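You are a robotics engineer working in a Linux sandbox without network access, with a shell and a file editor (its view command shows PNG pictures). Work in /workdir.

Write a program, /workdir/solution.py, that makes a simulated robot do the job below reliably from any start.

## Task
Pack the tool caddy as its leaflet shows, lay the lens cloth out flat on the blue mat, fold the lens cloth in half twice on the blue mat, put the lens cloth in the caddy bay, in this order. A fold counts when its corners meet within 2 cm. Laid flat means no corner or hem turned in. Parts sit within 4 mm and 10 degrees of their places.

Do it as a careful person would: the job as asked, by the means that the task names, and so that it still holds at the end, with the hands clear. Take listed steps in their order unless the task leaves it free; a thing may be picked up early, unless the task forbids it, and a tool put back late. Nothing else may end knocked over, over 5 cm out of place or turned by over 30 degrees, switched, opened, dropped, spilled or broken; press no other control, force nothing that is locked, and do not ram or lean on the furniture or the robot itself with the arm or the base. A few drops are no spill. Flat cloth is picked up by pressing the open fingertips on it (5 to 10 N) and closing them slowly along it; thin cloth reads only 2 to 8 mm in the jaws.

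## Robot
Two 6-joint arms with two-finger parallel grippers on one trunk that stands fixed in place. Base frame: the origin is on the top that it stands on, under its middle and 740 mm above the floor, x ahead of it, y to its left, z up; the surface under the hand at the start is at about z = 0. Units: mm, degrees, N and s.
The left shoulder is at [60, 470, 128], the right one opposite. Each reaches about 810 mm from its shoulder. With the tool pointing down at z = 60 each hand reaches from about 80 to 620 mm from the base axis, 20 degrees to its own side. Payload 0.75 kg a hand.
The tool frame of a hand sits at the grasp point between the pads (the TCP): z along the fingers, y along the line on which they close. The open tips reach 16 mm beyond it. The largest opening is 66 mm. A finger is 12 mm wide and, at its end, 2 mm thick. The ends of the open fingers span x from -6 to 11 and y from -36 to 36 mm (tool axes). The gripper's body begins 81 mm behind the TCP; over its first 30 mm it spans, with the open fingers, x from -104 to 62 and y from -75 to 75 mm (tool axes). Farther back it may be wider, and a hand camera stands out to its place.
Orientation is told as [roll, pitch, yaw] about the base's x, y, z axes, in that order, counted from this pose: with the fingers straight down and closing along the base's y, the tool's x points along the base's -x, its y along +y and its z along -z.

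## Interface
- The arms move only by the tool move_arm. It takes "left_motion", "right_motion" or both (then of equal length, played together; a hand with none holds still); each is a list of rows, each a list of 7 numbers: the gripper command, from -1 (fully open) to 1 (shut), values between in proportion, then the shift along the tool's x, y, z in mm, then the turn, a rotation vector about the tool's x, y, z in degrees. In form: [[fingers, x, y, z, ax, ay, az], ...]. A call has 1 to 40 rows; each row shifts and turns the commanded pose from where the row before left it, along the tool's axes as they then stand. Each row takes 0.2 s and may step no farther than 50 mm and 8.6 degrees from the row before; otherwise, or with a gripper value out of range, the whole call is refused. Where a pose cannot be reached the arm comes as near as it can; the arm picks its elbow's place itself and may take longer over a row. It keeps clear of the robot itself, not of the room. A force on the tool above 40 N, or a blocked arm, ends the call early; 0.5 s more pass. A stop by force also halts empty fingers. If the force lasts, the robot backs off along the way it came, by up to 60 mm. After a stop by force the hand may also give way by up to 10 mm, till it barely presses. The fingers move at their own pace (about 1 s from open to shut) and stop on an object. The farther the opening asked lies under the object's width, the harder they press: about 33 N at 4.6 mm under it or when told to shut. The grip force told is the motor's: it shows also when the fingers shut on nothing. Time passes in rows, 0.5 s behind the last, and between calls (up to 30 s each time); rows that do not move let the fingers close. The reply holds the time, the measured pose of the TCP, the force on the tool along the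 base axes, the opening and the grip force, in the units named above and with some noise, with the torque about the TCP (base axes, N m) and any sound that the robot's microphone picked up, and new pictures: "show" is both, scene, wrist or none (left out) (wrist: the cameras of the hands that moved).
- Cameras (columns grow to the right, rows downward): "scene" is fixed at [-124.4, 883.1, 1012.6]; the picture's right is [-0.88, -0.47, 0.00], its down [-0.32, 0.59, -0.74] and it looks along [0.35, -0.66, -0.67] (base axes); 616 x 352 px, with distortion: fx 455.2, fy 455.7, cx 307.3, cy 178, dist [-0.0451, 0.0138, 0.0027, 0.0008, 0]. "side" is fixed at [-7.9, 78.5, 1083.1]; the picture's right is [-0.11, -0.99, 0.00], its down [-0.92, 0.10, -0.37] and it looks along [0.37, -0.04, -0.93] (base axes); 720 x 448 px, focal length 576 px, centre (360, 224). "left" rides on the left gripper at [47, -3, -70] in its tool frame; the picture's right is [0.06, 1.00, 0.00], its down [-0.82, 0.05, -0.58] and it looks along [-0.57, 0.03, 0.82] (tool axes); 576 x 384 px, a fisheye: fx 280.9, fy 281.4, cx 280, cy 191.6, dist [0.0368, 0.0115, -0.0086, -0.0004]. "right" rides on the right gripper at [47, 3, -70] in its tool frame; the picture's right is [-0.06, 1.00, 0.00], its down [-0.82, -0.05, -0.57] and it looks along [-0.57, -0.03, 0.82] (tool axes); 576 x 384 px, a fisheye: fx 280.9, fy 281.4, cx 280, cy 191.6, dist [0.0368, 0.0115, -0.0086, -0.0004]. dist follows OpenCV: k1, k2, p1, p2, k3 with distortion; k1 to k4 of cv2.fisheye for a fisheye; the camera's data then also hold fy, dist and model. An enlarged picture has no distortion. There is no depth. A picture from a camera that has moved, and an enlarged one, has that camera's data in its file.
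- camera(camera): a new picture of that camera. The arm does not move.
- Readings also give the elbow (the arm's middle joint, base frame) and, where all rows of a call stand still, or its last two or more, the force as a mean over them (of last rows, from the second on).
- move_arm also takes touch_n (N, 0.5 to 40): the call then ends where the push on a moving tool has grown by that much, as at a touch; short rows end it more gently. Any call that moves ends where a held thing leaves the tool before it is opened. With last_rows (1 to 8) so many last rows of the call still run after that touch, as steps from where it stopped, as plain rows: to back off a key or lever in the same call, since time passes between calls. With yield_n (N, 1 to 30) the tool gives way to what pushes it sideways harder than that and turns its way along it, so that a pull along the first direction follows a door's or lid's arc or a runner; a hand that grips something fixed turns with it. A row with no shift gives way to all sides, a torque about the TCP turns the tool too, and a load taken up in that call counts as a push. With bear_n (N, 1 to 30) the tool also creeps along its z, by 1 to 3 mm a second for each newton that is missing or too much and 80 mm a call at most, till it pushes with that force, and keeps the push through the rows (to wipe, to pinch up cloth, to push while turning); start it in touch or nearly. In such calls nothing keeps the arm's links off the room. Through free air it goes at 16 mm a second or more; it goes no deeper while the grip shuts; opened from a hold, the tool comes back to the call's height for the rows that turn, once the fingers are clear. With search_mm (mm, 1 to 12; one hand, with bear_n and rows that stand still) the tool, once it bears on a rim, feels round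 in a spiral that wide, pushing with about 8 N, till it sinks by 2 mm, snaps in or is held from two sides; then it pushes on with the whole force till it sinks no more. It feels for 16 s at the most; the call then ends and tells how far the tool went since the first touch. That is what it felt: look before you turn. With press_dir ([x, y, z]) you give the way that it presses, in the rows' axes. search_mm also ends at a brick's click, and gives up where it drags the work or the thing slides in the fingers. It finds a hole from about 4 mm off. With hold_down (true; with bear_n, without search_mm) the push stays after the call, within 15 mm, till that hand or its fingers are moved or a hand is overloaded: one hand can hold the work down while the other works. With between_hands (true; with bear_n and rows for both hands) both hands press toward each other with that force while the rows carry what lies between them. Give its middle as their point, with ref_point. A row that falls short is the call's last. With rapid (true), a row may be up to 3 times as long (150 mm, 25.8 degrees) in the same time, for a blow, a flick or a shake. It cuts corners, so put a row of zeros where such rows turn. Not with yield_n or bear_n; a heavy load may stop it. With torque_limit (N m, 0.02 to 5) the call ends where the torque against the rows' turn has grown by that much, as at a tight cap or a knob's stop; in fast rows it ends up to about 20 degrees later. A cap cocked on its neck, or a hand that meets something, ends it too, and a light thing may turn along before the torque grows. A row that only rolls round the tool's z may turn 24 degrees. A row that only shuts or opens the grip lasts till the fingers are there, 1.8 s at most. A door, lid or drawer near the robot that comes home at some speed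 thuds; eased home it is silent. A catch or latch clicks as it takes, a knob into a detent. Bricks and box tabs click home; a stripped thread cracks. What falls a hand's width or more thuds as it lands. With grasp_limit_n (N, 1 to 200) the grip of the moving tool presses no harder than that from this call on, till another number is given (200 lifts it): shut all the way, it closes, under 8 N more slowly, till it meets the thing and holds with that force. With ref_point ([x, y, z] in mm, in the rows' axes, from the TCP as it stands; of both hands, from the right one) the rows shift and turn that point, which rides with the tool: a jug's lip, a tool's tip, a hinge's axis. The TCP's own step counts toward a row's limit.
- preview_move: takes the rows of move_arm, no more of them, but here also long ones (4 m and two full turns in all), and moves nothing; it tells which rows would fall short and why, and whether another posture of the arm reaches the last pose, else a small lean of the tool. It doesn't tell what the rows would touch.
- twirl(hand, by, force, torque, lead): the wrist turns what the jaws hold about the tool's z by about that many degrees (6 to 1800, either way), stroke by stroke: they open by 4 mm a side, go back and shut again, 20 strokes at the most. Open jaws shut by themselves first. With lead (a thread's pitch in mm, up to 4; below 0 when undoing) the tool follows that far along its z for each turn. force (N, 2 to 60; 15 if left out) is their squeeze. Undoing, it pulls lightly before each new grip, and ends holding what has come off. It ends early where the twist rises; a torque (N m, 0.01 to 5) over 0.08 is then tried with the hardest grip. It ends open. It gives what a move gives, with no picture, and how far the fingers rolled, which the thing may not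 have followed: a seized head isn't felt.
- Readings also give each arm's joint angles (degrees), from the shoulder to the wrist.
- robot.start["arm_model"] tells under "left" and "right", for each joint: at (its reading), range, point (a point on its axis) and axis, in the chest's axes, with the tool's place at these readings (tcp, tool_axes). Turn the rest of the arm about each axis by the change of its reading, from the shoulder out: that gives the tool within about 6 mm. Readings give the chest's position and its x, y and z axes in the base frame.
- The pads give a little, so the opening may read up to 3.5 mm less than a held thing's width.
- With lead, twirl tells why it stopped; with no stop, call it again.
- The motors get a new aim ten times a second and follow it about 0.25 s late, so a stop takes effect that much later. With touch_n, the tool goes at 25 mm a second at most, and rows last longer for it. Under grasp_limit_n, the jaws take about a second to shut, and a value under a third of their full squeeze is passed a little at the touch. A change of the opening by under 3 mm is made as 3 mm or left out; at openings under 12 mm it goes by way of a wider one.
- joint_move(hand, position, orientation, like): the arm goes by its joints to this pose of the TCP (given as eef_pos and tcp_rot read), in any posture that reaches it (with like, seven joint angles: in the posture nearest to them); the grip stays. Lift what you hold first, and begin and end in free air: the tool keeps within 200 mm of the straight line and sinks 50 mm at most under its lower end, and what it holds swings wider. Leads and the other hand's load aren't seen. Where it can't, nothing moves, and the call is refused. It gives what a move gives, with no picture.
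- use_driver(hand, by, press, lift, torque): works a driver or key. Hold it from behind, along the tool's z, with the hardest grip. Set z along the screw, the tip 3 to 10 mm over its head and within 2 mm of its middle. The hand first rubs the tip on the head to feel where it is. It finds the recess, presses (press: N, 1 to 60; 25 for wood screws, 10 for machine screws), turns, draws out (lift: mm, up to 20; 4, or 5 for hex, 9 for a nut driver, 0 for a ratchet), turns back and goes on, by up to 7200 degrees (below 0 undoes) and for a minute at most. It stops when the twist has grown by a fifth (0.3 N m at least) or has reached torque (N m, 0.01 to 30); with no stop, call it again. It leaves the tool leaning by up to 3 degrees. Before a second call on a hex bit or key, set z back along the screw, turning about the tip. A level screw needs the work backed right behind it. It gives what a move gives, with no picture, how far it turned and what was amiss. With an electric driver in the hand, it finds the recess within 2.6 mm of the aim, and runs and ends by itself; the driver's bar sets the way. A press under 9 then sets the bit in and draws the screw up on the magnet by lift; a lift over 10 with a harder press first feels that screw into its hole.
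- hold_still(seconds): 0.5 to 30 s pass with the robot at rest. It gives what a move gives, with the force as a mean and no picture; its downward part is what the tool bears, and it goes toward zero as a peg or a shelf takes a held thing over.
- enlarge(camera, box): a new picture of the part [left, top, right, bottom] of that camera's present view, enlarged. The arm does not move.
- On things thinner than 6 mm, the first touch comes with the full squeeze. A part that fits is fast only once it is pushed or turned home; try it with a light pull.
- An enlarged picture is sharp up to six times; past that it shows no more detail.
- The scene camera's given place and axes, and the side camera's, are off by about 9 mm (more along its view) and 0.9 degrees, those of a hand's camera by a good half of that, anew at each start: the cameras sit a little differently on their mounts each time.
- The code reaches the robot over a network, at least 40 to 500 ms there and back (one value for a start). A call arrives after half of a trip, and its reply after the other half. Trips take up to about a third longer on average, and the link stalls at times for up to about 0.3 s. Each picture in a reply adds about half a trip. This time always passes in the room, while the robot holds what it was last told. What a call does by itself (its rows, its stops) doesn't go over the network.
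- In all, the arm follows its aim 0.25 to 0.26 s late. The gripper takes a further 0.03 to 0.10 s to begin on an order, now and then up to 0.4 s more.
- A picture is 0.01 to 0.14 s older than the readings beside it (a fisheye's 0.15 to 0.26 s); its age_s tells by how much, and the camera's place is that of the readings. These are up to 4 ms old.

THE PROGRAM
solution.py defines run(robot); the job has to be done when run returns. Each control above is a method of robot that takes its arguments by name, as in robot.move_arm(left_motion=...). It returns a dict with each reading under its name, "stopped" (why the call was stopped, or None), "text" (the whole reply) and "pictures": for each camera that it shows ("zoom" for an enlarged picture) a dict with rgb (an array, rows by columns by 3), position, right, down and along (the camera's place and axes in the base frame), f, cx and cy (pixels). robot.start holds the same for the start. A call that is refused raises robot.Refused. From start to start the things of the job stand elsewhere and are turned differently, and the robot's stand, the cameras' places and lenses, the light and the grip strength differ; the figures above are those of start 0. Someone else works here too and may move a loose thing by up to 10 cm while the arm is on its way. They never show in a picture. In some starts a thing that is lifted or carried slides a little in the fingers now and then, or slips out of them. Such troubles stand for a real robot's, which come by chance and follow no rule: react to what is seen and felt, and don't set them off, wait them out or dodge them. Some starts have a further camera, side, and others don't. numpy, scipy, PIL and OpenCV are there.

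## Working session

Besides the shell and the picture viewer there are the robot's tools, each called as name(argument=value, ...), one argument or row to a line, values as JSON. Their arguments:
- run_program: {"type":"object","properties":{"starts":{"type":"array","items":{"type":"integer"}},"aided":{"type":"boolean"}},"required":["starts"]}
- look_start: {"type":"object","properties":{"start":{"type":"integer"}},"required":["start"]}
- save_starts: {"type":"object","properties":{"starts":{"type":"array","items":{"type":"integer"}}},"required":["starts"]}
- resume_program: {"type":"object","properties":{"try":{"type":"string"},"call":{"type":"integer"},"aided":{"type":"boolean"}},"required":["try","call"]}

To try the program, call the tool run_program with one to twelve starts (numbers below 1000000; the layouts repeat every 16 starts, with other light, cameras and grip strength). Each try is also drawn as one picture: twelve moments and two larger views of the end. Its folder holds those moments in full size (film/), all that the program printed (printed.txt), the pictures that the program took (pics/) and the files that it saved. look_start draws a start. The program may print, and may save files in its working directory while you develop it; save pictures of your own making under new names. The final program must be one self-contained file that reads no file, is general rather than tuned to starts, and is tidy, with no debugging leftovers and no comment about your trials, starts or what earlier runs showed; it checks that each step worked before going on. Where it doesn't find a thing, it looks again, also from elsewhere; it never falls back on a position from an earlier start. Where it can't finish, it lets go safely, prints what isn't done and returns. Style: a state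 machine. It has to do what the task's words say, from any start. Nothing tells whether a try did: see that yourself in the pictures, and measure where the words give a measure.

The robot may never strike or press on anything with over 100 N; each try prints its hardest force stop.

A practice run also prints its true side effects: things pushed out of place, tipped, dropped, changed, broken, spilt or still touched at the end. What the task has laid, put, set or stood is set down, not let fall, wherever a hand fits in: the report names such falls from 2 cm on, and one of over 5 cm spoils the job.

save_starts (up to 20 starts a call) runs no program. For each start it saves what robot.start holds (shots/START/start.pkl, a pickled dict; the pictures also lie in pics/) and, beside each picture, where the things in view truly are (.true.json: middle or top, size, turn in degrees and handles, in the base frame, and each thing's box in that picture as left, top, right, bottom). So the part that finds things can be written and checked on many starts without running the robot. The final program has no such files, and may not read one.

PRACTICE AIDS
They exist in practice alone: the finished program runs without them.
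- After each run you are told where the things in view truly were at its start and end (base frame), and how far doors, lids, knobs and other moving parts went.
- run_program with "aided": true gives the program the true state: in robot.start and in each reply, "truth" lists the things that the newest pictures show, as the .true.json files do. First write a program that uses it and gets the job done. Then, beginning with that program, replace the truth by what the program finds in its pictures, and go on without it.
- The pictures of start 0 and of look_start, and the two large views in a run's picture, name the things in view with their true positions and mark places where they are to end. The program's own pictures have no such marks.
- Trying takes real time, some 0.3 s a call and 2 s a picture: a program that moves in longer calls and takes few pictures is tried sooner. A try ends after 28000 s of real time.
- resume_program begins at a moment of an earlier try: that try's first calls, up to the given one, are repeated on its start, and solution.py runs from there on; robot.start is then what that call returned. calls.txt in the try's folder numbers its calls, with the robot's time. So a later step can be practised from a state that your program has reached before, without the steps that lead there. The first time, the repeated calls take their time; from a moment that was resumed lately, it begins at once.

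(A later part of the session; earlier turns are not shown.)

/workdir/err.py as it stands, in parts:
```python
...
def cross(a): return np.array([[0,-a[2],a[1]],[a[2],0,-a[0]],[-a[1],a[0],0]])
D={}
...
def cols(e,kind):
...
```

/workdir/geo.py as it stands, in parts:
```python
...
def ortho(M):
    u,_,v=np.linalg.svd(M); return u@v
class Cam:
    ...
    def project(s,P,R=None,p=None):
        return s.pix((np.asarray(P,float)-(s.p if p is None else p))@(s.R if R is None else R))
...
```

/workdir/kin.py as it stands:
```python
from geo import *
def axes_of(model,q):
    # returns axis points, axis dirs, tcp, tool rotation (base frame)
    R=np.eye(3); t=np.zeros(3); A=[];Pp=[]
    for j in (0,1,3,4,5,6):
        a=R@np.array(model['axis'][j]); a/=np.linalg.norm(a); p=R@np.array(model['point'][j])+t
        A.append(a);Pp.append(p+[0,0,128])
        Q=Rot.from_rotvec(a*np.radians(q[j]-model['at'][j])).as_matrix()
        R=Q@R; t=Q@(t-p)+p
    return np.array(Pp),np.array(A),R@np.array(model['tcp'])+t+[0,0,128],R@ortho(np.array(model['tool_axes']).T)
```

View /workdir/tmp/a.png

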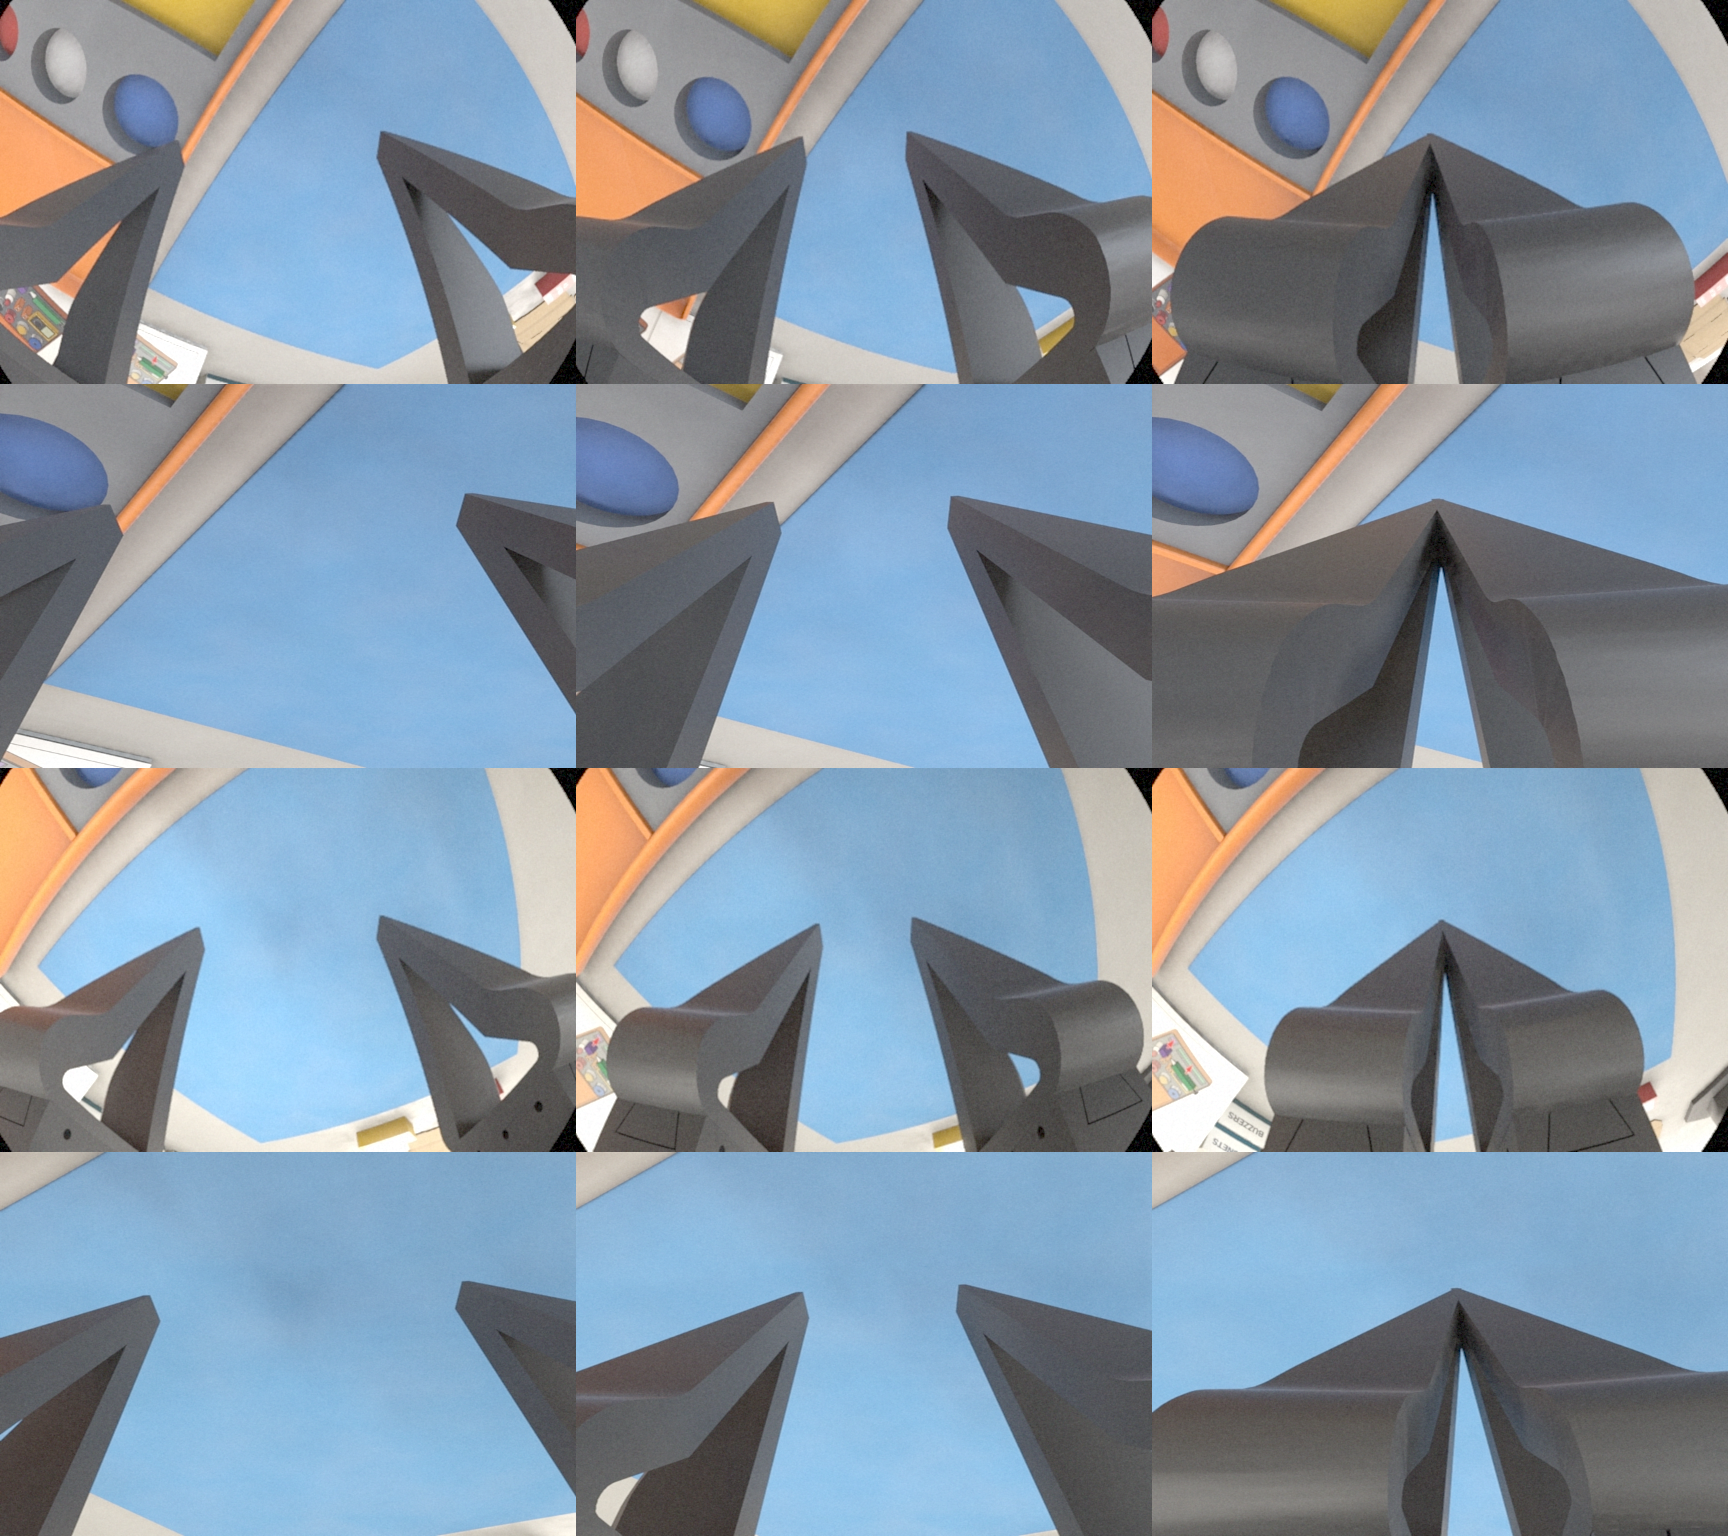

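```bash
cd /workdir; cat > fing.py <<'E'
from err import *
MP=np.array([47,3,-70.])
st,log=pickle.load(open('runs/004_start0/log.pkl','rb'))
MR=ortho(np.mean([e['mount'][1] for s in D for e in D[s]],0)); print(np.round(MR,4).tolist(), Rot.from_matrix(MR).as_euler('xyz',degrees=True))
def seg_samples(G,w,sg):
    xa,ya,za,xc,yc,zc,dx,dy,ex,ey=G
    A=np.array([xa,sg*(w/2+ya),za]); C=np.array([xc,sg*(w/2+yc),zc]); B=np.array([xa,sg*(w/2+yc),za])
    d=np.array([dx,sg*dy,-1]); e=np.array([ex,sg*ey,-1])
    P=[];T=[]
    for t in np.linspace(2,26,16): P.append(A+t*d);T.append(d)
    for t in np.linspace(2,32,16): P.append(C+t*e);T.append(e)
    return np.array(P),np.array(T),A,B,C
out={}
for s,d in D.items():
    kinds=['mount','joint5','base']
    X=np.vstack([np.array(sum((cols(e,k) for k in kinds),[])).T for e in d])
    G=np.vstack([np.array(cols(e,'grav')).T for e in d])@[0,0,-.4,-.55]
    y=np.concatenate([np.r_[e['p']-e['cp'],Rot.from_matrix(e['Rt']@e['cR'].T).as_rotvec()*150] for e in d])-G
    x=np.linalg.solve(X.T@X+np.eye(X.shape[1])*.003,X.T@y); print(s,x.round(1))
    cp=MP+x[:3]; cR=Rot.from_rotvec(x[3:6],degrees=True).as_matrix()@MR
    st,log=pickle.load(open(f'runs/004_start{s}/log.pkl','rb'))
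    rays={}
    for r in log[28:35:2]:
        z=Cam(r['zoom']); f=Cam(r['pictures']['right']); Rz=cR@f.R.T@z.R; w=r['right_grip_width']
        im=cv2.GaussianBlur(z.rgb.astype(np.float32),(0,0),.8); b=im[...,2]-im[...,0]+.3*im[...,1]
        bg=np.median(b[60:140,280:330]); dark=(b<(bg+25)/2).astype(np.uint8)
        big=cv2.resize(b,None,fx=4,fy=4,interpolation=cv2.INTER_CUBIC)<(bg+25)/2
        for sg in (-1,1):
            if s!=10 and sg==-1 and w>45: continue
            g=z.project(np.array([5,sg*(w/2+1),16.]),Rz,cp); x0,y0=int(g[0]*4)-200,int(g[1]*4)-160
            m=big[y0:y0+440,x0:x0+400].astype(np.uint8)
            cs=max(cv2.findContours(m,cv2.RETR_EXTERNAL,cv2.CHAIN_APPROX_NONE)[0],key=cv2.contourArea)
            ap=cv2.approxPolyDP(cs,2.5,True)[:,0]; ap=ap[(ap[:,0]>2)&(ap[:,0]<397)&(ap[:,1]<437)&(ap[:,1]>2)]
            if len(ap)<2: continue
            uv=(ap+[x0,y0]+.5)/4-.5
            A=uv[uv[:,1].argmin()]; C=uv[(uv[:,0]*sg-0.05*uv[:,1]).argmin()] if w>45 else uv[uv[:,1].argmax()]
            for nm,q in (('A',A),('C',C)):
                rays.setdefault(nm,[]).append((sg,w,q,z,Rz))
    for nm,L in rays.items():
        def res(v):
            Q=Rot.from_euler('z',v[3],degrees=True).as_matrix()
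            return np.concatenate([z.project(Q@np.array([v[0],sg*(w/2+v[1])+v[4],v[2]]),Rz,cp)-q for sg,w,q,z,Rz in L])
        r=least_squares(res,[3,1,16,0,0.],loss='cauchy'); print('   ',nm,'x,dy,z,yaw,y0',r.x,np.median(np.abs(r.fun)).round(2),len(L))
E
python3 fing.py | tail -13
```

```text
[[-0.0599, -0.8168, -0.5737], [0.9982, -0.0491, -0.0343], [-0.0002, -0.5748, 0.8183]] [-35.08   0.01  93.43]
0 [-3.3 -1.7  1.9 -0.1 -0.2 -2.3  0.8  0.4 -0.2 -2.8  1.2  2.9  2.4 -0.6 -0.2 -0.3]
    A x,dy,z,yaw,y0 [ 8.31  0.86 13.57 -1.62  1.14] 0.12 6
    C x,dy,z,yaw,y0 [-1.77 -0.02 13.64 -1.78  0.44] 0.19 6
1 [-0.6  8.1 -2.7 -0.  -0.2  4.   0.3  0.4 -0.2 -1.4 -1.  -4.2  0.4 -0.2 -0.2 -0.2]
    A x,dy,z,yaw,y0 [ 8.88  0.61 12.41  3.37  1.31] 0.23 6
    C x,dy,z,yaw,y0 [-1.54  0.06 13.38  3.16  0.52] 0.12 6
4 [-2.3 -1.9  4.9  0.  -0.8  1.   0.6  0.5 -0.1 -1.9  1.7  6.   1.1 -0.8 -0.1 -0.4]
    A x,dy,z,yaw,y0 [ 8.39  0.87 13.83  0.14  1.26] 0.2 6
    C x,dy,z,yaw,y0 [-1.73  0.02 13.83 -0.01  0.46] 0.28 6
10 [ 7.3 -4.1 -6.6 -0.5 -0.  -0.3  0.5 -0.1  0.6 -1.5  1.5  8.7  1.6  0.3 -0.2  0. ]
    A x,dy,z,yaw,y0 [ 8.41  0.98 12.67 -1.01  1.36] 0.26 8
    C x,dy,z,yaw,y0 [-1.2   0.03 12.49 -0.49  0.59] 0.21 8
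```

```bash
cd /workdir
cat > fric.py <<'E'
from kin import *
J=[0,1,3,4,5,6]
def ik(m,q,p,R):
    q=np.array(q,float)
    for _ in range(8):
        P,A,t,Rt=axes_of(m,q); e=np.r_[p-t,Rot.from_matrix(R@Rt.T).as_rotvec()]
        Jm=np.r_[np.cross(A,t-P).T,A.T]; q[J]+=np.degrees(np.linalg.solve(Jm,e))
    return q
for s in (0,10):
    st,log=pickle.load(open(f'runs/004_start{s}/log.pkl','rb')); m=st['arm_model']['right']
    prev=np.array(st['right_joint angles'])
    for r in log[1:14]+log[25:]:
        q=np.array(r['right_joint angles']); qc=ik(m,q,*r['cmd'])
        print(s,r['time_s'],(qc-prev)[J].round(0),(q-qc)[J].round(1),(np.array(r['right_eef_pos'])-r['cmd'][0]).round(1),r.get('right_mean force')); prev=qc
E
python3 fric.py
```

```text
0 5.5 [ -0.  22.  17.  27. -43.  49.] [-0.4 -0.6 -0.4 -0.3  0.4 -0.2] [ 3.3 -1.1  6.7] [0.84, 0.31, 2.21]
0 10.7 [ 25.  24. -51. -23.  50. -73.] [-0.1 -0.1 -0.  -0.2  0.2  0.4] [ 1.1 -1.1  0.2] [-4.87, -8.38, -2.66]
0 15.0 [  4. -25.  28.   3. -31.  83.] [-0.1  1.6 -0.1 -0.1  0.1 -0.1] [  1.9   1.9 -11.4] [3.44, 6.15, 1.53]
0 17.5 [  2.  -9.  15.  -6.  -4. -15.] [ 0.1  1.5 -0.5 -0.2  0.3  0.6] [ 1.2  2.2 -7.5] [2.44, 5.35, 1.64]
0 23.0 [ -15.   29.  -31.   -0.    8. -134.] [ 0.2 -0.3  0.2 -0.1  0.   0.4] [-1.2  0.   1.4] [-5.23, -6.33, -2.03]
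0 25.9 [ 16.  -0.  -5. -13.  18. -11.] [-0.1  0.2  0.5 -0.2 -0.4  0.4] [ 0.7 -0.7 -4.3] [-2.31, -5.72, -2.25]
0 32.9 [-15. -27.  44.  26. -37. 155.] [ 0.1  1.6 -0.8 -0.4  0.4  0.1] [ 1.6  1.5 -6.9] [3.82, 4.3, 0.28]
0 39.3 [  -7.   26.  -36.  -12.   22. -150.] [ 0.2 -0.1 -0.1 -0.   0.4  0.2] [-2.1 -0.3  1.5] [-5.84, -5.69, -1.51]
0 44.6 [ 26. -20.  20. -11.  -8. 142.] [ 0.2  1.6  0.4 -0.2 -0.2 -0.2] [ -0.1   0.4 -13.6] [0.65, 0.98, -2.94]
0 47.0 [-26.  13. -14.  19.  12. -25.] [ 0.4 -0.5  0.2 -0.4 -0.   0.3] [-2.5  0.2  2.5] [-4.61, -4.89, -2.38]
0 52.5 [  18.    8.   -1.  -23.  -11. -117.] [ 0.1  1.2 -0.6 -0.2  0.6  0.4] [ 0.4 -0.2 -6.8] [2.97, 5.18, 0.84]
0 56.2 [ -9. -21.   8.  15.  23.  58.] [ 0.4  1.7 -0.6 -0.4  0.2 -0.3] [ 1.4  4.2 -7.6] [3.66, 5.48, 1.28]
0 59.8 [ -7.  31. -28.  16.  -2.  63.] [ 0.2  0.1 -0.6 -0.4  0.8 -0.2] [-0.9 -0.   2. ] [-6.76, -6.68, -1.74]
0 104.6 [  7. -20.  29.  -7. -19. -15.] [ 0.1  0.1 -0.7 -0.3  0.8  0.2] [0.9 0.1 2.7] [1.78, 2.3, 2.21]
0 107.5 [-6. -9. 10. -1. -7. 39.] [ 0.1  2.  -1.2 -0.3  1.1 -0.3] [ 1.2  1.4 -8.2] [4.85, 5.31, 0.43]
0 110.9 [ 18.  35. -38. -10.   4. -82.] [ -2.9  17.8 -40.7   2.4  24.1  21.5] [ -4.4 -62.   18.6] None
0 112.8 [ -0.   8. -15.  -0.   7.   0.] [ -2.9  10.3 -26.3   2.4  17.   21.3] [ -4.5 -61.5  19.5] [-2.21, -4.09, 0.16]
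0 115.5 [  0.  36. -72.  -0.  36.   0.] [ -2.9 -25.6  47.7   2.4 -20.3  21.3] [ -5.  -62.2  11.6] [1.36, 1.75, 1.08]
0 117.4 [ -0. -33.  67.   0. -34.  -0.] [ -2.9   7.4 -18.9   2.4  13.3  21.3] [ -5.1 -62.2  11.3] [2.01, 3.15, 0.55]
0 120.0 [  0.  10. -19.  -0.  10.   0.] [-2.9 -2.3 -0.   2.4  3.8 21.3] [ -5.  -61.9  14.8] [-1.73, -3.48, -0.75]
0 122.0 [0. 0. 0. 0. 0. 0.] [-2.9 -2.3 -0.   2.4  3.8 21.3] [ -5.  -61.8  15. ] [-1.76, -3.83, -0.63]
0 124.5 [   0.  373. -746.    0.  373.    0.] [  -2.9 -374.1  742.9    2.4 -367.5   21.3] [ -4.7 -61.5  19.1] [-0.5, -0.47, 0.96]
0 126.4 [ -0. -20.  41.  -0. -20.  -0.] [  -2.9 -353.8  702.2    2.4 -347.1   21.3] [ -4.8 -61.6  18.4] [0.36, 0.55, 1.15]
0 129.1 [-130. -330.  546. -109. -451.  509.] [ 126.7  -24.4  157.   111.7  103.3 -487.5] [ -5.  -61.7  17.9] [-0.05, -0.34, 0.65]
0 131.0 [  130.   589. -1063.   109.   708.  -509.] [  -2.9 -613.8 1220.2    2.4 -605.1   21.3] [ -4.9 -61.8  17.4] [-0.3, -0.6, 0.71]
10 5.0 [  9.  12.  18.  27. -28.  59.] [ 0.  -0.6 -0.5 -0.8  0.3  0.3] [ 2.3 -1.1  5.5] [0.02, -0.07, 2.05]
10 9.8 [ 32.  14. -32. -25.  36. -66.] [ 0.1 -0.3  0.4 -0.5 -0.1  0.4] [ 0.2 -2.4 -0.5] [-3.31, -4.54, -1.62]
10 13.8 [-26.  10. -22.  17.   5.  65.] [ 0.3  0.1 -0.3 -0.4  0.6 -0. ] [-1.4  0.   1.1] [-6.14, -3.58, -2.2]
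10 16.6 [ 29. -33.  40.  -9. -28.  18.] [ 0.5  1.1  0.1 -0.7 -0.1  0.5] [-0.   1.3 -7.7] [2.84, 4.28, 1.26]
10 18.6 [  1.  -9.  12.  -6.  -2. -15.] [ 0.8  0.8  0.  -0.8 -0.   1.1] [-1.   1.4 -4.7] [2.64, 3.34, 0.91]
10 21.1 [-17.  37. -51.   3.  30.  -4.] [ 0.3  0.3 -0.7 -0.5  0.5 -0.1] [0.3 1.  1.1] [-4.34, -3.6, -2.47]
10 26.4 [   2.   -6.   25.   -4.  -29. -130.] [ 0.5  1.9 -0.5 -0.7  0.7  0.8] [ -0.6   0.6 -10.5] [4.91, 5.03, 0.45]
10 28.9 [ 19.  -4.   0. -14.  16.  -5.] [ 0.2  1.9 -0.1 -0.4 -0.1  0.7] [  0.6   2.1 -11.2] [2.03, 3.15, -1.21]
10 35.4 [-23. -21.  30.  28. -25. 145.] [ 0.5  1.1 -0.5 -0.5  0.3 -0.1] [ 0.3  1.4 -3.4] [4.09, 3.61, 0.36]
10 41.1 [  -5.   26.  -31.  -14.   13. -147.] [ 0.3 -0.4  0.1 -0.3  0.4  0.4] [-3.1  0.   2.3] [-4.64, -3.02, -0.38]
10 43.2 [ -3.   5. -22.   7.  20. -20.] [ 0.4 -0.1 -0.1 -0.5  0.3  0.3] [-1.7  0.4  0.9] [-5.51, -3.16, -2.15]
10 48.5 [ 32. -30.  43. -17. -26. 166.] [ 0.5  1.2 -0.3 -0.6  0.1  0.5] [ 0.3  3.  -5.1] [2.71, 4.71, 0.28]
10 50.6 [-30.  18. -16.  17.  13. -31.] [ 0.7 -0.8  0.9 -0.5 -0.2  0.6] [-4.9 -0.5  0.6] [-3.77, -2.7, -1.47]
10 93.6 [  6.  -5.  16.  -5. -13.   9.] [ 0.2 -0.4 -0.5 -0.8  0.7  0. ] [ 1.2 -0.7  5. ] [0.58, 0.04, 2.24]
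10 97.7 [ -10.   -4.  -17.    2.   17. -100.] [ 0.7  0.8  0.3 -0.8  0.1  0.5] [-1.1  0.8 -6.6] [-0.41, 0.31, -2.62]
10 101.0 [ 30.  45. -40.  -6.  -9.  44.] [-0.2 -0.3  0.7 -0.4  0.1 -0.4] [ 1.7 -4.5 -0.5] [-4.28, -7.24, -0.77]
10 102.7 [-0. -0.  0. -0.  0.  0.] [-0.2 -0.3  0.7 -0.4  0.2 -0.4] [ 1.7 -4.2 -0.5] [-4.17, -7.86, -0.9]
10 104.8 [ 0.  0. -0.  0.  0.  0.] [-0.  -0.2  0.6 -0.8  0.2 -0.3] [ 1.7 -4.1 -0.5] [-2.95, -5.51, -0.44]
10 106.5 [0. 0. 0. 0. 0. 0.] [-0.  -0.2  0.6 -0.8  0.2 -0.3] [ 1.5 -3.9 -0.4] [-2.38, -4.7, 0.02]
10 108.6 [ 0.  0. -0. -0.  0.  0.] [-0.  -0.   0.2 -0.7  0.5 -0.3] [ 1.2 -3.7 -0.4] [-4.21, -7.48, -0.51]
10 110.3 [0. 0. 0. 0. 0. 0.] [-0.  -0.   0.2 -0.7  0.5 -0.3] [ 1.2 -3.5 -0.4] [-3.98, -7.19, -0.57]
10 112.4 [-0. -0.  0.  0.  0. -0.] [-0.   0.1  0.4 -0.7  0.2 -0.3] [ 1.5 -3.4 -2.5] [0.9, 1.39, 1.31]
10 114.1 [-0.  0. -0.  0.  0. -0.] [-0.   0.1  0.5 -0.7  0.2 -0.3] [ 1.4 -3.6 -2.9] [1.32, 2.31, 1.43]
10 116.2 [0. 0. 0. 0. 0. 0.] [-0.   0.1  0.5 -0.7  0.2 -0.3] [ 1.2 -3.7 -2.9] [0.53, 1.07, 1.11]
10 117.8 [ 0.  0.  0. -0.  0.  0.] [-0.   0.1  0.6 -0.7  0.1 -0.3] [ 1.2 -3.8 -3.2] [0.03, 0.12, 0.72]
```

```bash
cd /workdir; cat > solution.py <<'E'
import numpy as np, cv2, time, pickle
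from scipy.spatial.transform import Rotation as Rot
np.set_printoptions(suppress=True,precision=1,linewidth=200,sign=' ')
R0=np.diag([-1.,1,-1])
def rot_of(rpy): return Rot.from_euler('xyz',rpy,degrees=True).as_matrix()@R0
def run(robot):
    st=robot.start; log=[]; h='right'
    P={h:(np.array(st[h+'_eef_pos']),rot_of(st[h+'_tcp_rot'])) for h in ('left','right')}
    def rec(r,tag):
        r=dict(r); r['cmd']=P[h]; r['tag']=tag; log.append(r)
        print(tag,r['time_s'],P[h][0],np.array(r['right_eef_pos'])-P[h][0],r['right_tcp_rot'],np.array(r['right_force']),r['stopped'] or '')
        return r
    def go(p1,R1=R0,g=-1,still=0,tag='go',step=35,**kw):
        p,R=P[h]; p1=np.array(p1,float)
        rv=Rot.from_matrix(R.T@R1).as_rotvec(degrees=True)
        n=int(max(np.linalg.norm(p1-p)/step,np.linalg.norm(rv)/7,0))+1
        rows=[];Rk=R
        for k in range(n):
            rows.append([g]+list(Rk.T@(p1-p)/n)+list(rv/n)); Rk=Rk@Rot.from_rotvec(rv/n,degrees=True).as_matrix()
        rows+=[[g,0,0,0,0,0,0]]*still
        r=robot.move_arm(**{h+'_motion':rows},**kw); P[h]=(p1,R1)
        return rec(r,tag)
    def jm(p,R=R0):
        r=robot.joint_move(hand=h,position=list(map(float,p)),orientation=list(Rot.from_matrix(R@R0.T).as_euler('xyz',degrees=True))); P[h]=(np.array(p,float),R); return rec(r,'jm')
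    jm([330,-140,150])
    go([330,-140,90])
    for s in (0.5,2,8): rec(robot.hold_still(seconds=s),'hold')
    for k in range(2): go(P[h][0],tag='zero')
    for ax in range(3):
        for sg in (1,-1):
            for k in range(8): go(P[h][0]+np.eye(3)[ax]*sg*(1.5 if ax<2 else 2.5),tag='step%d%+d'%(ax,sg))
    go([330,-140,150]); rec(robot.hold_still(seconds=2),'hold'); go(P[h][0],tag='zero');go(P[h][0],tag='zero')
    go([150,-150,150]); go([150,-150,45])
    r=go([150,-150,-10],step=4,touch_n=3,tag='touch'); print(r['text'])
    go(P[h][0],tag='zero');go(P[h][0],tag='zero')
    r=go(P[h][0],still=8,bear_n=6,tag='bear'); print(r['text'][:50],r['text'][-500:])
    go(P[h][0],tag='zero')
    go(P[h][0]+[0,0,30]);go(P[h][0]+[0,0,-15]); 
    pickle.dump((dict(st),log),open('log.pkl','wb'))
E
```

```text
(no output)
```

run_program(
  starts=[0],
)

```text
start 0: the program ran to its end; ended at 86 s after 68 calls; force stops 0; side effects: none; picture: runs/005_start0/film.png
truly, at the start (base frame, mm): solder pump middle [511.0, -397.0, 11.0], turned 91.0 degrees; tip pack middle [489.0, -264.0, 17.0], turned 170.0 degrees; pocket multimeter middle [224.0, -276.0, 15.0], turned -86.0 degrees; meter battery middle [436.0, -285.0, 24.0], turned -5.0 degrees; meter battery middle [322.0, -268.0, 24.0], turned 44.0 degrees; flux bottle middle [621.0, -468.0, 39.0], turned 178.0 degrees; solder spool middle [91.0, -232.0, 15.0], turned -4.0 degrees; tip cleaner middle [152.0, -346.0, 14.0], turned 83.0 degrees; wire spool middle [394.0, -521.0, 17.0], turned -64.0 degrees; wire spool middle [547.0, -254.0, 17.0], turned -142.0 degrees; lens cloth middle [325.0, -440.0, 11.0], its own corners [[203.0, -391.0, 1.0], [212.0, -504.0, 1.0], [451.0, -471.0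, 1.0], [439.0, -394.0, 1.0]], 42% lying open; blue mat top [370.0, 190.0, 2.0], turned -90.0 degrees; caddy bay top [482.0, -90.0, 7.0], turned -90.0 degrees; diode box middle [380.0, 395.0, 11.0], turned -86.0 degrees; brown mailer right inner wall middle [320.0, 478.0, 2.0], turned to 0.0 degrees (shut 90.0, open 0.0); brown mailer right back ear middle [402.0, 551.0, 2.0], turned to 0.0 degrees (shut 90.0, open 0.0)
truly, at the end (base frame, mm): solder pump middle [511.0, -397.0, 11.0], turned 91.0 degrees; tip pack middle [489.0, -264.0, 17.0], turned 170.0 degrees; pocket multimeter middle [224.0, -276.0, 15.0], turned -86.0 degrees; meter battery middle [436.0, -285.0, 24.0], turned -5.0 degrees; meter battery middle [322.0, -268.0, 24.0], turned 44.0 degrees; flux bottle middle [621.0, -468.0, 39.0], turned 178.0 degrees; solder spool middle [91.0, -232.0, 15.0], turned -4.0 degrees; tip cleaner middle [152.0, -346.0, 14.0], turned 83.0 degrees; wire spool middle [394.0, -521.0, 17.0], turned -64.0 degrees; wire spool middle [547.0, -254.0, 17.0], turned -142.0 degrees; lens cloth middle [325.0, -440.0, 11.0], its own corners [[203.0, -391.0, 1.0], [212.0, -504.0, 1.0], [451.0, -471.0, 1.0], [439.0, -394.0, 1.0]], 42% lying open; blue mat top [370.0, 190.0, 2.0], turned -90.0 degrees; caddy bay top [482.0, -90.0, 7.0], turned -90.0 degrees; tool caddy middle [392.0, -90.0, 14.0], turned -90.0 degrees; diode box middle [380.0, 395.0, 11.0], turned -86.0 degrees; brown mailer right inner wall middle [320.0, 478.0, 2.0], turned to 0.0 degrees (shut 90.0, open 0.0)
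truly, parts that move: brown mailer right inner wall turns from 90 (shut) to 0 (open) degrees: 0 at the start, 0 to 0 on the way, 0 at the end; brown mailer right back ear turns from 90 (shut) to 0 (open) degrees: 0 at the start, 0 to 0 on the way, 0 at the end
[ 330. -140.  150.] [ -1.3  -1.5 -20. ] [-2.1, 1.7, -0.1] [ 1.2  0.9 -2.9] 
zero 71.7 [ 330. -140.  150.] [ -1.6  -1.3 -20. ] [-2.0, 1.7, -0.1] [ 0.8  1.2 -3.1] 
go 73.7 [ 150. -150.  150.] [ 2.3  1.7 -9.5] [-2.0, 0.5, 0.0] [ 3.   5.2  1.3] 
go 75.3 [ 150. -150.   45.] [ 0.4  0.8  1.5] [-0.2, 0.1, 0.1] [-0.2  0.9  3. ] 
touch 77.9 [ 150. -150.  -10.] [  0.2   1.   29.4] [-0.1, 0.1, 0.2] [-0.8 -2.6  3.6] stopped in row 9 (right hand): the force on the tool changed by as much as was asked; the commanded pose now lies on the row's line, as far along as the tool got
time_s: 77.9
left_eef_pos: [396.7, 468.6, 296.0]
left_tcp_rot: [0.1, 0.5, -0.1]
left_force: [-0.3, -0.1, -0.3]
left_torque: [0.02, -0.03, 0.0]
left_grip_width: 66.1
left_grip_force: 0.1
left_joint angles: [0.3, -2.6, 0.0, 80.0, -0.1, 103.1, 0.1]
left_elbow: [106.0, 470.0, 430.0]
right_eef_pos: [150.2, -149.0, 19.4]
right_tcp_rot: [-0.1, 0.1, 0.2]
right_force: [-0.8, -2.6, 3.6]
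right_torque: [0.33, 0.02, 0.02]
right_grip_width: 65.7
right_grip_force: 0.0
right_joint angles: [74.2, 9.1, 0.0, 121.6, 0.1, 49.4, 73.9]
right_elbow: [89.2, -368.0, 415.0]
right joints allow a turn about the tool's z of: [100.0, -250.0]
chest position: [0.0, 0.1, 128.0]
chest axes: [[1.0, 0.0, 0.0], [0.0, 1.0, 0.0], [0.0, 0.0, 1.0]]
stopped in row 9 (right hand): the force on the tool changed by as much as was asked; the commanded pose now lies on the row's line, as far along as the tool got
zero 78.9 [ 150. -150.  -10.] [  0.2   0.9  29.5] [-0.1, 0.1, 0.2] [-0.4 -1.  -0.4] 
zero 79.8 [ 150. -150.  -10.] [  0.2   1.   29.6] [-0.1, 0.1, 0.2] [ 0.7 -0.8  0.7] 
bear 82.4 [ 150. -150.  -10.] [  1.    2.7  29.2] [0.4, 0.0, 0.1] [-0.7 -0.6  3.3] 
time_s: 82.4
left_eef_pos: [396.7, 468.6, 296.0]
l bow: [106.0, 470.0, 430.0]
right_eef_pos: [151.0, -147.3, 19.2]
right_tcp_rot: [0.4, 0.0, 0.1]
right_force: [-0.7, -0.6, 3.3]
right_mean force: [-0.37, -2.63, 8.28]
right_torque: [0.29, 0.0, 0.02]
right_grip_width: 66.1
right_grip_force: 0.1
right_joint angles: [74.2, 9.2, 0.0, 121.6, 0.1, 48.9, 74.0]
right_elbow: [88.9, -366.9, 415.0]
right joints allow a turn about the tool's z of: [100.0, -250.0]
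chest position: [0.0, 0.1, 128.0]
chest axes: [[1.0, 0.0, 0.0], [0.0, 1.0, 0.0], [0.0, 0.0, 1.0]]
zero 83.4 [ 150. -150.  -10.] [  0.6   2.1  29.3] [0.2, 0.0, 0.1] [-0.2 -2.1  1. ] 
go 84.5 [ 150. -150.   20.] [-0.3 -3.2 17.3] [-1.6, 0.5, 0.0] [-1.1 -0.1 -3.1] 
go 85.4 [ 150. -150.    5.] [  1.2   2.8  32.6] [0.3, 0.0, 0.0] [ 0.7  1.8  2.2]
```

```bash
cd /workdir; cat $(ls -d runs/* | tail -1)/printed.txt | grep -v '^left\|^chest' | cut -c1-220
```

```text
jm 1.4 [ 330. -140.  150.] [-2.2 -4.4 -4.7] [-1.0, 0.9, 0.0] [-3.  -4.9 -0.6] 
go 2.7 [ 330. -140.   90.] [-0.4 -0.2  0.9] [-0.2, 0.3, 0.0] [ 0.2  0.6  3. ] 
hold 4.0 [ 330. -140.   90.] [-0.5 -0.7  0.1] [-0.3, 0.3, 0.0] [ 0.6  1.2  2.4] 
hold 6.8 [ 330. -140.   90.] [-0.6 -0.8 -0.8] [-0.3, 0.4, 0.0] [ 0.2 -0.6  1.3] 
hold 15.6 [ 330. -140.   90.] [-1.2 -1.5 -2.6] [-0.5, 0.5, 0.0] [-0.5 -1.   0.7] 
zero 16.5 [ 330. -140.   90.] [-1.2 -1.5 -2.8] [-0.5, 0.5, 0.0] [-0.3 -0.4  1.3] 
zero 17.5 [ 330. -140.   90.] [-1.3 -1.5 -2.9] [-0.6, 0.5, 0.0] [ 0.  -0.9  0.9] 
step0+1 18.5 [ 331.5 -140.    90. ] [-2.7 -1.6 -3.1] [-0.6, 0.5, 0.0] [-2.3 -2.5  1.3] 
step0+1 19.5 [ 333. -140.   90.] [-3.4 -1.6 -3.9] [-0.6, 0.6, -0.1] [-3.9 -4.2 -2.2] 
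step0+1 20.5 [ 334.5 -140.    90. ] [-3.5 -1.2 -4. ] [-0.6, 0.6, -0.1] [-3.5 -4.2 -0.2] 
step0+1 21.5 [ 336. -140.   90.] [-3.6 -2.2 -4.9] [-0.6, 0.6, -0.1] [-4.2 -5.4 -1.5] 
step0+1 22.5 [ 337.5 -140.    90. ] [-3.7 -1.3 -4.9] [-0.6, 0.6, -0.1] [-3.8 -4.7 -0.5] 
step0+1 23.4 [ 339. -140.   90.] [-3.8 -1.6 -4.9] [-0.6, 0.6, 0.0] [-5.6 -4.9 -0.8] 
step0+1 24.4 [ 340.5 -140.    90. ] [-3.5 -2.  -5.1] [-0.6, 0.6, 0.0] [-4.3 -4.3 -0.8] 
step0+1 25.4 [ 342. -140.   90.] [-4.  -1.6 -5.6] [-0.6, 0.6, 0.0] [-5.1 -5.5 -0.7] 
step0-1 26.4 [ 340.5 -140.    90. ] [-1.8 -1.3 -4.8] [-0.6, 0.6, 0.0] [-3.2 -2.9  0.6] 
step0-1 27.4 [ 339. -140.   90.] [-0.2 -1.2 -4.8] [-0.6, 0.6, 0.0] [ 1.2  0.6  1.2] 
step0-1 28.5 [ 337.5 -140.    90. ] [-0.8 -1.1 -6. ] [-0.8, 0.7, 0.0] [ 3.   1.2  1.1] 
step0-1 29.5 [ 336. -140.   90.] [-0.8 -0.9 -6.7] [-0.8, 0.8, 0.0] [ 1.8  1.7  1.8] 
step0-1 30.5 [ 334.5 -140.    90. ] [-0.2 -1.6 -8.1] [-1.0, 0.9, 0.0] [ 3.   3.8  1.2] 
step0-1 31.5 [ 333. -140.   90.] [ -0.9  -2.1 -10.3] [-1.2, 1.1, 0.0] [ 3.5  3.1 -0.2] 
step0-1 32.5 [ 331.5 -140.    90. ] [  0.1  -2.  -10.4] [-1.2, 1.1, 0.0] [ 2.4  2.7  0.6] 
step0-1 33.5 [ 330. -140.   90.] [  0.1  -2.1 -11.7] [-1.3, 1.2, -0.1] [ 3.6  3.2  0. ] 
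step1+1 34.6 [ 330.  -138.5   90. ] [ -1.2  -2.7 -11.8] [-1.4, 1.2, -0.1] [ 1.1  0.4 -0.4] 
step1+1 35.6 [ 330. -137.   90.] [ -2.1  -3.2 -11.5] [-1.3, 1.1, 0.0] [-2.6 -3.5 -1.9] 
step1+1 36.6 [ 330.  -135.5   90. ] [ -2.1  -4.3 -11.3] [-1.3, 1.1, 0.0] [-2.4 -2.8 -1.6] 
step1+1 37.6 [ 330. -134.   90.] [-1.8 -3.7 -9.1] [-1.1, 0.9, 0.0] [-3.5 -4.  -1.4] 
step1+1 38.6 [ 330.  -132.5   90. ] [-2.1 -4.  -8.5] [-1.0, 0.8, 0.0] [-3.3 -4.1 -1.9] 
step1+1 39.6 [ 330. -131.   90.] [-1.8 -3.8 -6.7] [-0.8, 0.7, 0.0] [-2.6 -4.8 -1.3] 
step1+1 40.6 [ 330.  -129.5   90. ] [-1.8 -3.  -5.4] [-0.6, 0.5, 0.0] [-4.  -5.8 -0.6] 
step1+1 41.7 [ 330. -128.   90.] [-1.1 -3.  -5.4] [-0.6, 0.5, 0.0] [-3.9 -5.9 -1.2] 
step1-1 42.7 [ 330.  -129.5   90. ] [-1.  -1.3 -5.3] [-0.6, 0.5, 0.0] [-0.8 -2.2  0.3] 
step1-1 43.7 [ 330. -131.   90.] [-1.   0.2 -5.3] [-0.6, 0.5, 0.0] [-1.2 -1.   0.3] 
step1-1 44.7 [ 330.  -132.5   90. ] [-0.7  1.  -5.6] [-0.6, 0.6, 0.0] [ 1.2  2.5  0.5] 
step1-1 45.7 [ 330. -134.   90.] [-0.1  1.  -6.4] [-0.7, 0.6, 0.0] [ 1.9  3.1  0.9] 
step1-1 46.6 [ 330.  -135.5   90. ] [-1.   0.  -9.2] [-1.1, 0.9, 0.0] [ 2.6  3.7  1.4] 
step1-1 47.6 [ 330. -137.   90.] [ -1.5  -0.5 -10.6] [-1.3, 1.1, -0.1] [ 3.   4.4 -0.2] 
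step1-1 48.6 [ 330.  -138.5   90. ] [ -1.1   0.2 -11.6] [-1.3, 1.1, -0.1] [ 2.5  4.   0.3] 
step1-1 49.6 [ 330. -140.   90.] [ -0.4   0.3 -12.1] [-1.4, 1.2, -0.1] [ 2.8  4.   0.2] 
step2+1 50.6 [ 330.  -140.    92.5] [ -0.6   0.  -14.6] [-1.4, 1.2, -0.1] [ 2.7  5.1 -1.4] 
step2+1 51.6 [ 330. -140.   95.] [ -1.1  -0.8 -17.2] [-1.6, 1.4, -0.1] [ 3.6  2.4 -2.2] 
step2+1 52.6 [ 330.  -140.    97.5] [ -2.3  -2.4 -19.3] [-2.0, 1.7, -0.1] [ 0.9  2.6 -2.9] 
step2+1 53.6 [ 330. -140.  100.] [ -3.   -2.8 -21.3] [-2.2, 1.8, -0.1] [-0.3  0.6 -3.4] 
step2+1 54.6 [ 330.  -140.   102.5] [ -3.1  -3.3 -21.8] [-2.3, 1.9, -0.1] [ 0.1  0.2 -4. ] 
step2+1 55.6 [ 330. -140.  105.] [ -3.2  -3.7 -22.3] [-2.3, 1.9, -0.1] [ 0.2 -0.3 -3. ] 
step2+1 56.6 [ 330.  -140.   107.5] [ -3.1  -3.3 -21.9] [-2.3, 1.9, -0.1] [-0.4  0.5 -3.5] 
step2+1 57.6 [ 330. -140.  110.] [ -3.1  -3.5 -21.8] [-2.3, 1.9, -0.1] [-0.7 -1.  -2.9] 
step2-1 58.6 [ 330.  -140.   107.5] [ -3.   -3.3 -18.8] [-2.3, 1.9, -0.1] [ 1.   0.6 -2.2] 
step2-1 59.6 [ 330. -140.  105.] [ -2.1  -2.  -16. ] [-1.9, 1.6, -0.1] [ 3.7  3.4 -0.4] 
step2-1 60.7 [ 330.  -140.   102.5] [ -1.2  -1.5 -13.6] [-1.7, 1.4, -0.1] [ 3.7  4.8  0.6] 
step2-1 61.7 [ 330. -140.  100.] [ -1.3  -1.2 -12.4] [-1.5, 1.3, -0.1] [ 3.7  4.5  0.9] 
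step2-1 62.7 [ 330.  -140.    97.5] [ -1.3  -1.1 -11.2] [-1.4, 1.2, -0.1] [ 2.   4.3  0.6] 
step2-1 63.7 [ 330. -140.   95.] [-0.7 -0.6 -9.3] [-1.2, 1.0, -0.1] [ 3.2  4.   1. ] 
step2-1 64.7 [ 330.  -140.    92.5] [-1.2 -1.2 -8.6] [-1.1, 1.0, -0.1] [ 2.3  3.1  1.4] 
step2-1 65.7 [ 330. -140.   90.] [-0.8 -0.5 -6.3] [-0.9, 0.8, -0.1] [ 1.6  2.6  1.3] 
go 66.8 [ 330. -140.  150.] [ -1.9  -2.  -22.5] [-2.3, 1.9, -0.2] [ 0.1 -0.4 -2.7] 
hold 69.6 [ 330. -140.  150.] [ -1.4  -1.6 -20.5] [-2.1, 1.8, -0.1] [ 0.4  0.4 -2.9] 
zero 70.7 [ 330. -140.  150.] [ -1.3  -1.5 -20. ] [-2.1, 1.7, -0.1] [ 1.2  0.9 -2.9] 
zero 71.7 [ 330. -140.  150.] [ -1.6  -1.3 -20. ] [-2.0, 1.7, -0.1] [ 0.8  1.2 -3.1] 
go 73.7 [ 150. -150.  150.] [ 2.3  1.7 -9.5] [-2.0, 0.5, 0.0] [ 3.   5.2  1.3] 
go 75.3 [ 150. -150.   45.] [ 0.4  0.8  1.5] [-0.2, 0.1, 0.1] [-0.2  0.9  3. ] 
touch 77.9 [ 150. -150.  -10.] [  0.2   1.   29.4] [-0.1, 0.1, 0.2] [-0.8 -2.6  3.6] stopped in row 9 (right hand): the force on the tool changed by as much as was asked; the commanded pose now lies on the row's line, as
time_s: 77.9
right_eef_pos: [150.2, -149.0, 19.4]
right_tcp_rot: [-0.1, 0.1, 0.2]
right_force: [-0.8, -2.6, 3.6]
right_torque: [0.33, 0.02, 0.02]
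right_grip_width: 65.7
right_grip_force: 0.0
right_joint angles: [74.2, 9.1, 0.0, 121.6, 0.1, 49.4, 73.9]
right_elbow: [89.2, -368.0, 415.0]
right joints allow a turn about the tool's z of: [100.0, -250.0]
stopped in row 9 (right hand): the force on the tool changed by as much as was asked; the commanded pose now lies on the row's line, as far along as the tool got
zero 78.9 [ 150. -150.  -10.] [  0.2   0.9  29.5] [-0.1, 0.1, 0.2] [-0.4 -1.  -0.4] 
zero 79.8 [ 150. -150.  -10.] [  0.2   1.   29.6] [-0.1, 0.1, 0.2] [ 0.7 -0.8  0.7] 
bear 82.4 [ 150. -150.  -10.] [  1.    2.7  29.2] [0.4, 0.0, 0.1] [-0.7 -0.6  3.3] 
time_s: 82.4
l bow: [106.0, 470.0, 430.0]
right_eef_pos: [151.0, -147.3, 19.2]
right_tcp_rot: [0.4, 0.0, 0.1]
right_force: [-0.7, -0.6, 3.3]
right_mean force: [-0.37, -2.63, 8.28]
right_torque: [0.29, 0.0, 0.02]
right_grip_width: 66.1
right_grip_force: 0.1
right_joint angles: [74.2, 9.2, 0.0, 121.6, 0.1, 48.9, 74.0]
right_elbow: [88.9, -366.9, 415.0]
right joints allow a turn about the tool's z of: [100.0, -250.0]
zero 83.4 [ 150. -150.  -10.] [  0.6   2.1  29.3] [0.2, 0.0, 0.1] [-0.2 -2.1  1. ] 
go 84.5 [ 150. -150.   20.] [-0.3 -3.2 17.3] [-1.6, 0.5, 0.0] [-1.1 -0.1 -3.1] 
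go 85.4 [ 150. -150.    5.] [  1.2   2.8  32.6] [0.3, 0.0, 0.0] [ 0.7  1.8  2.2] 
```

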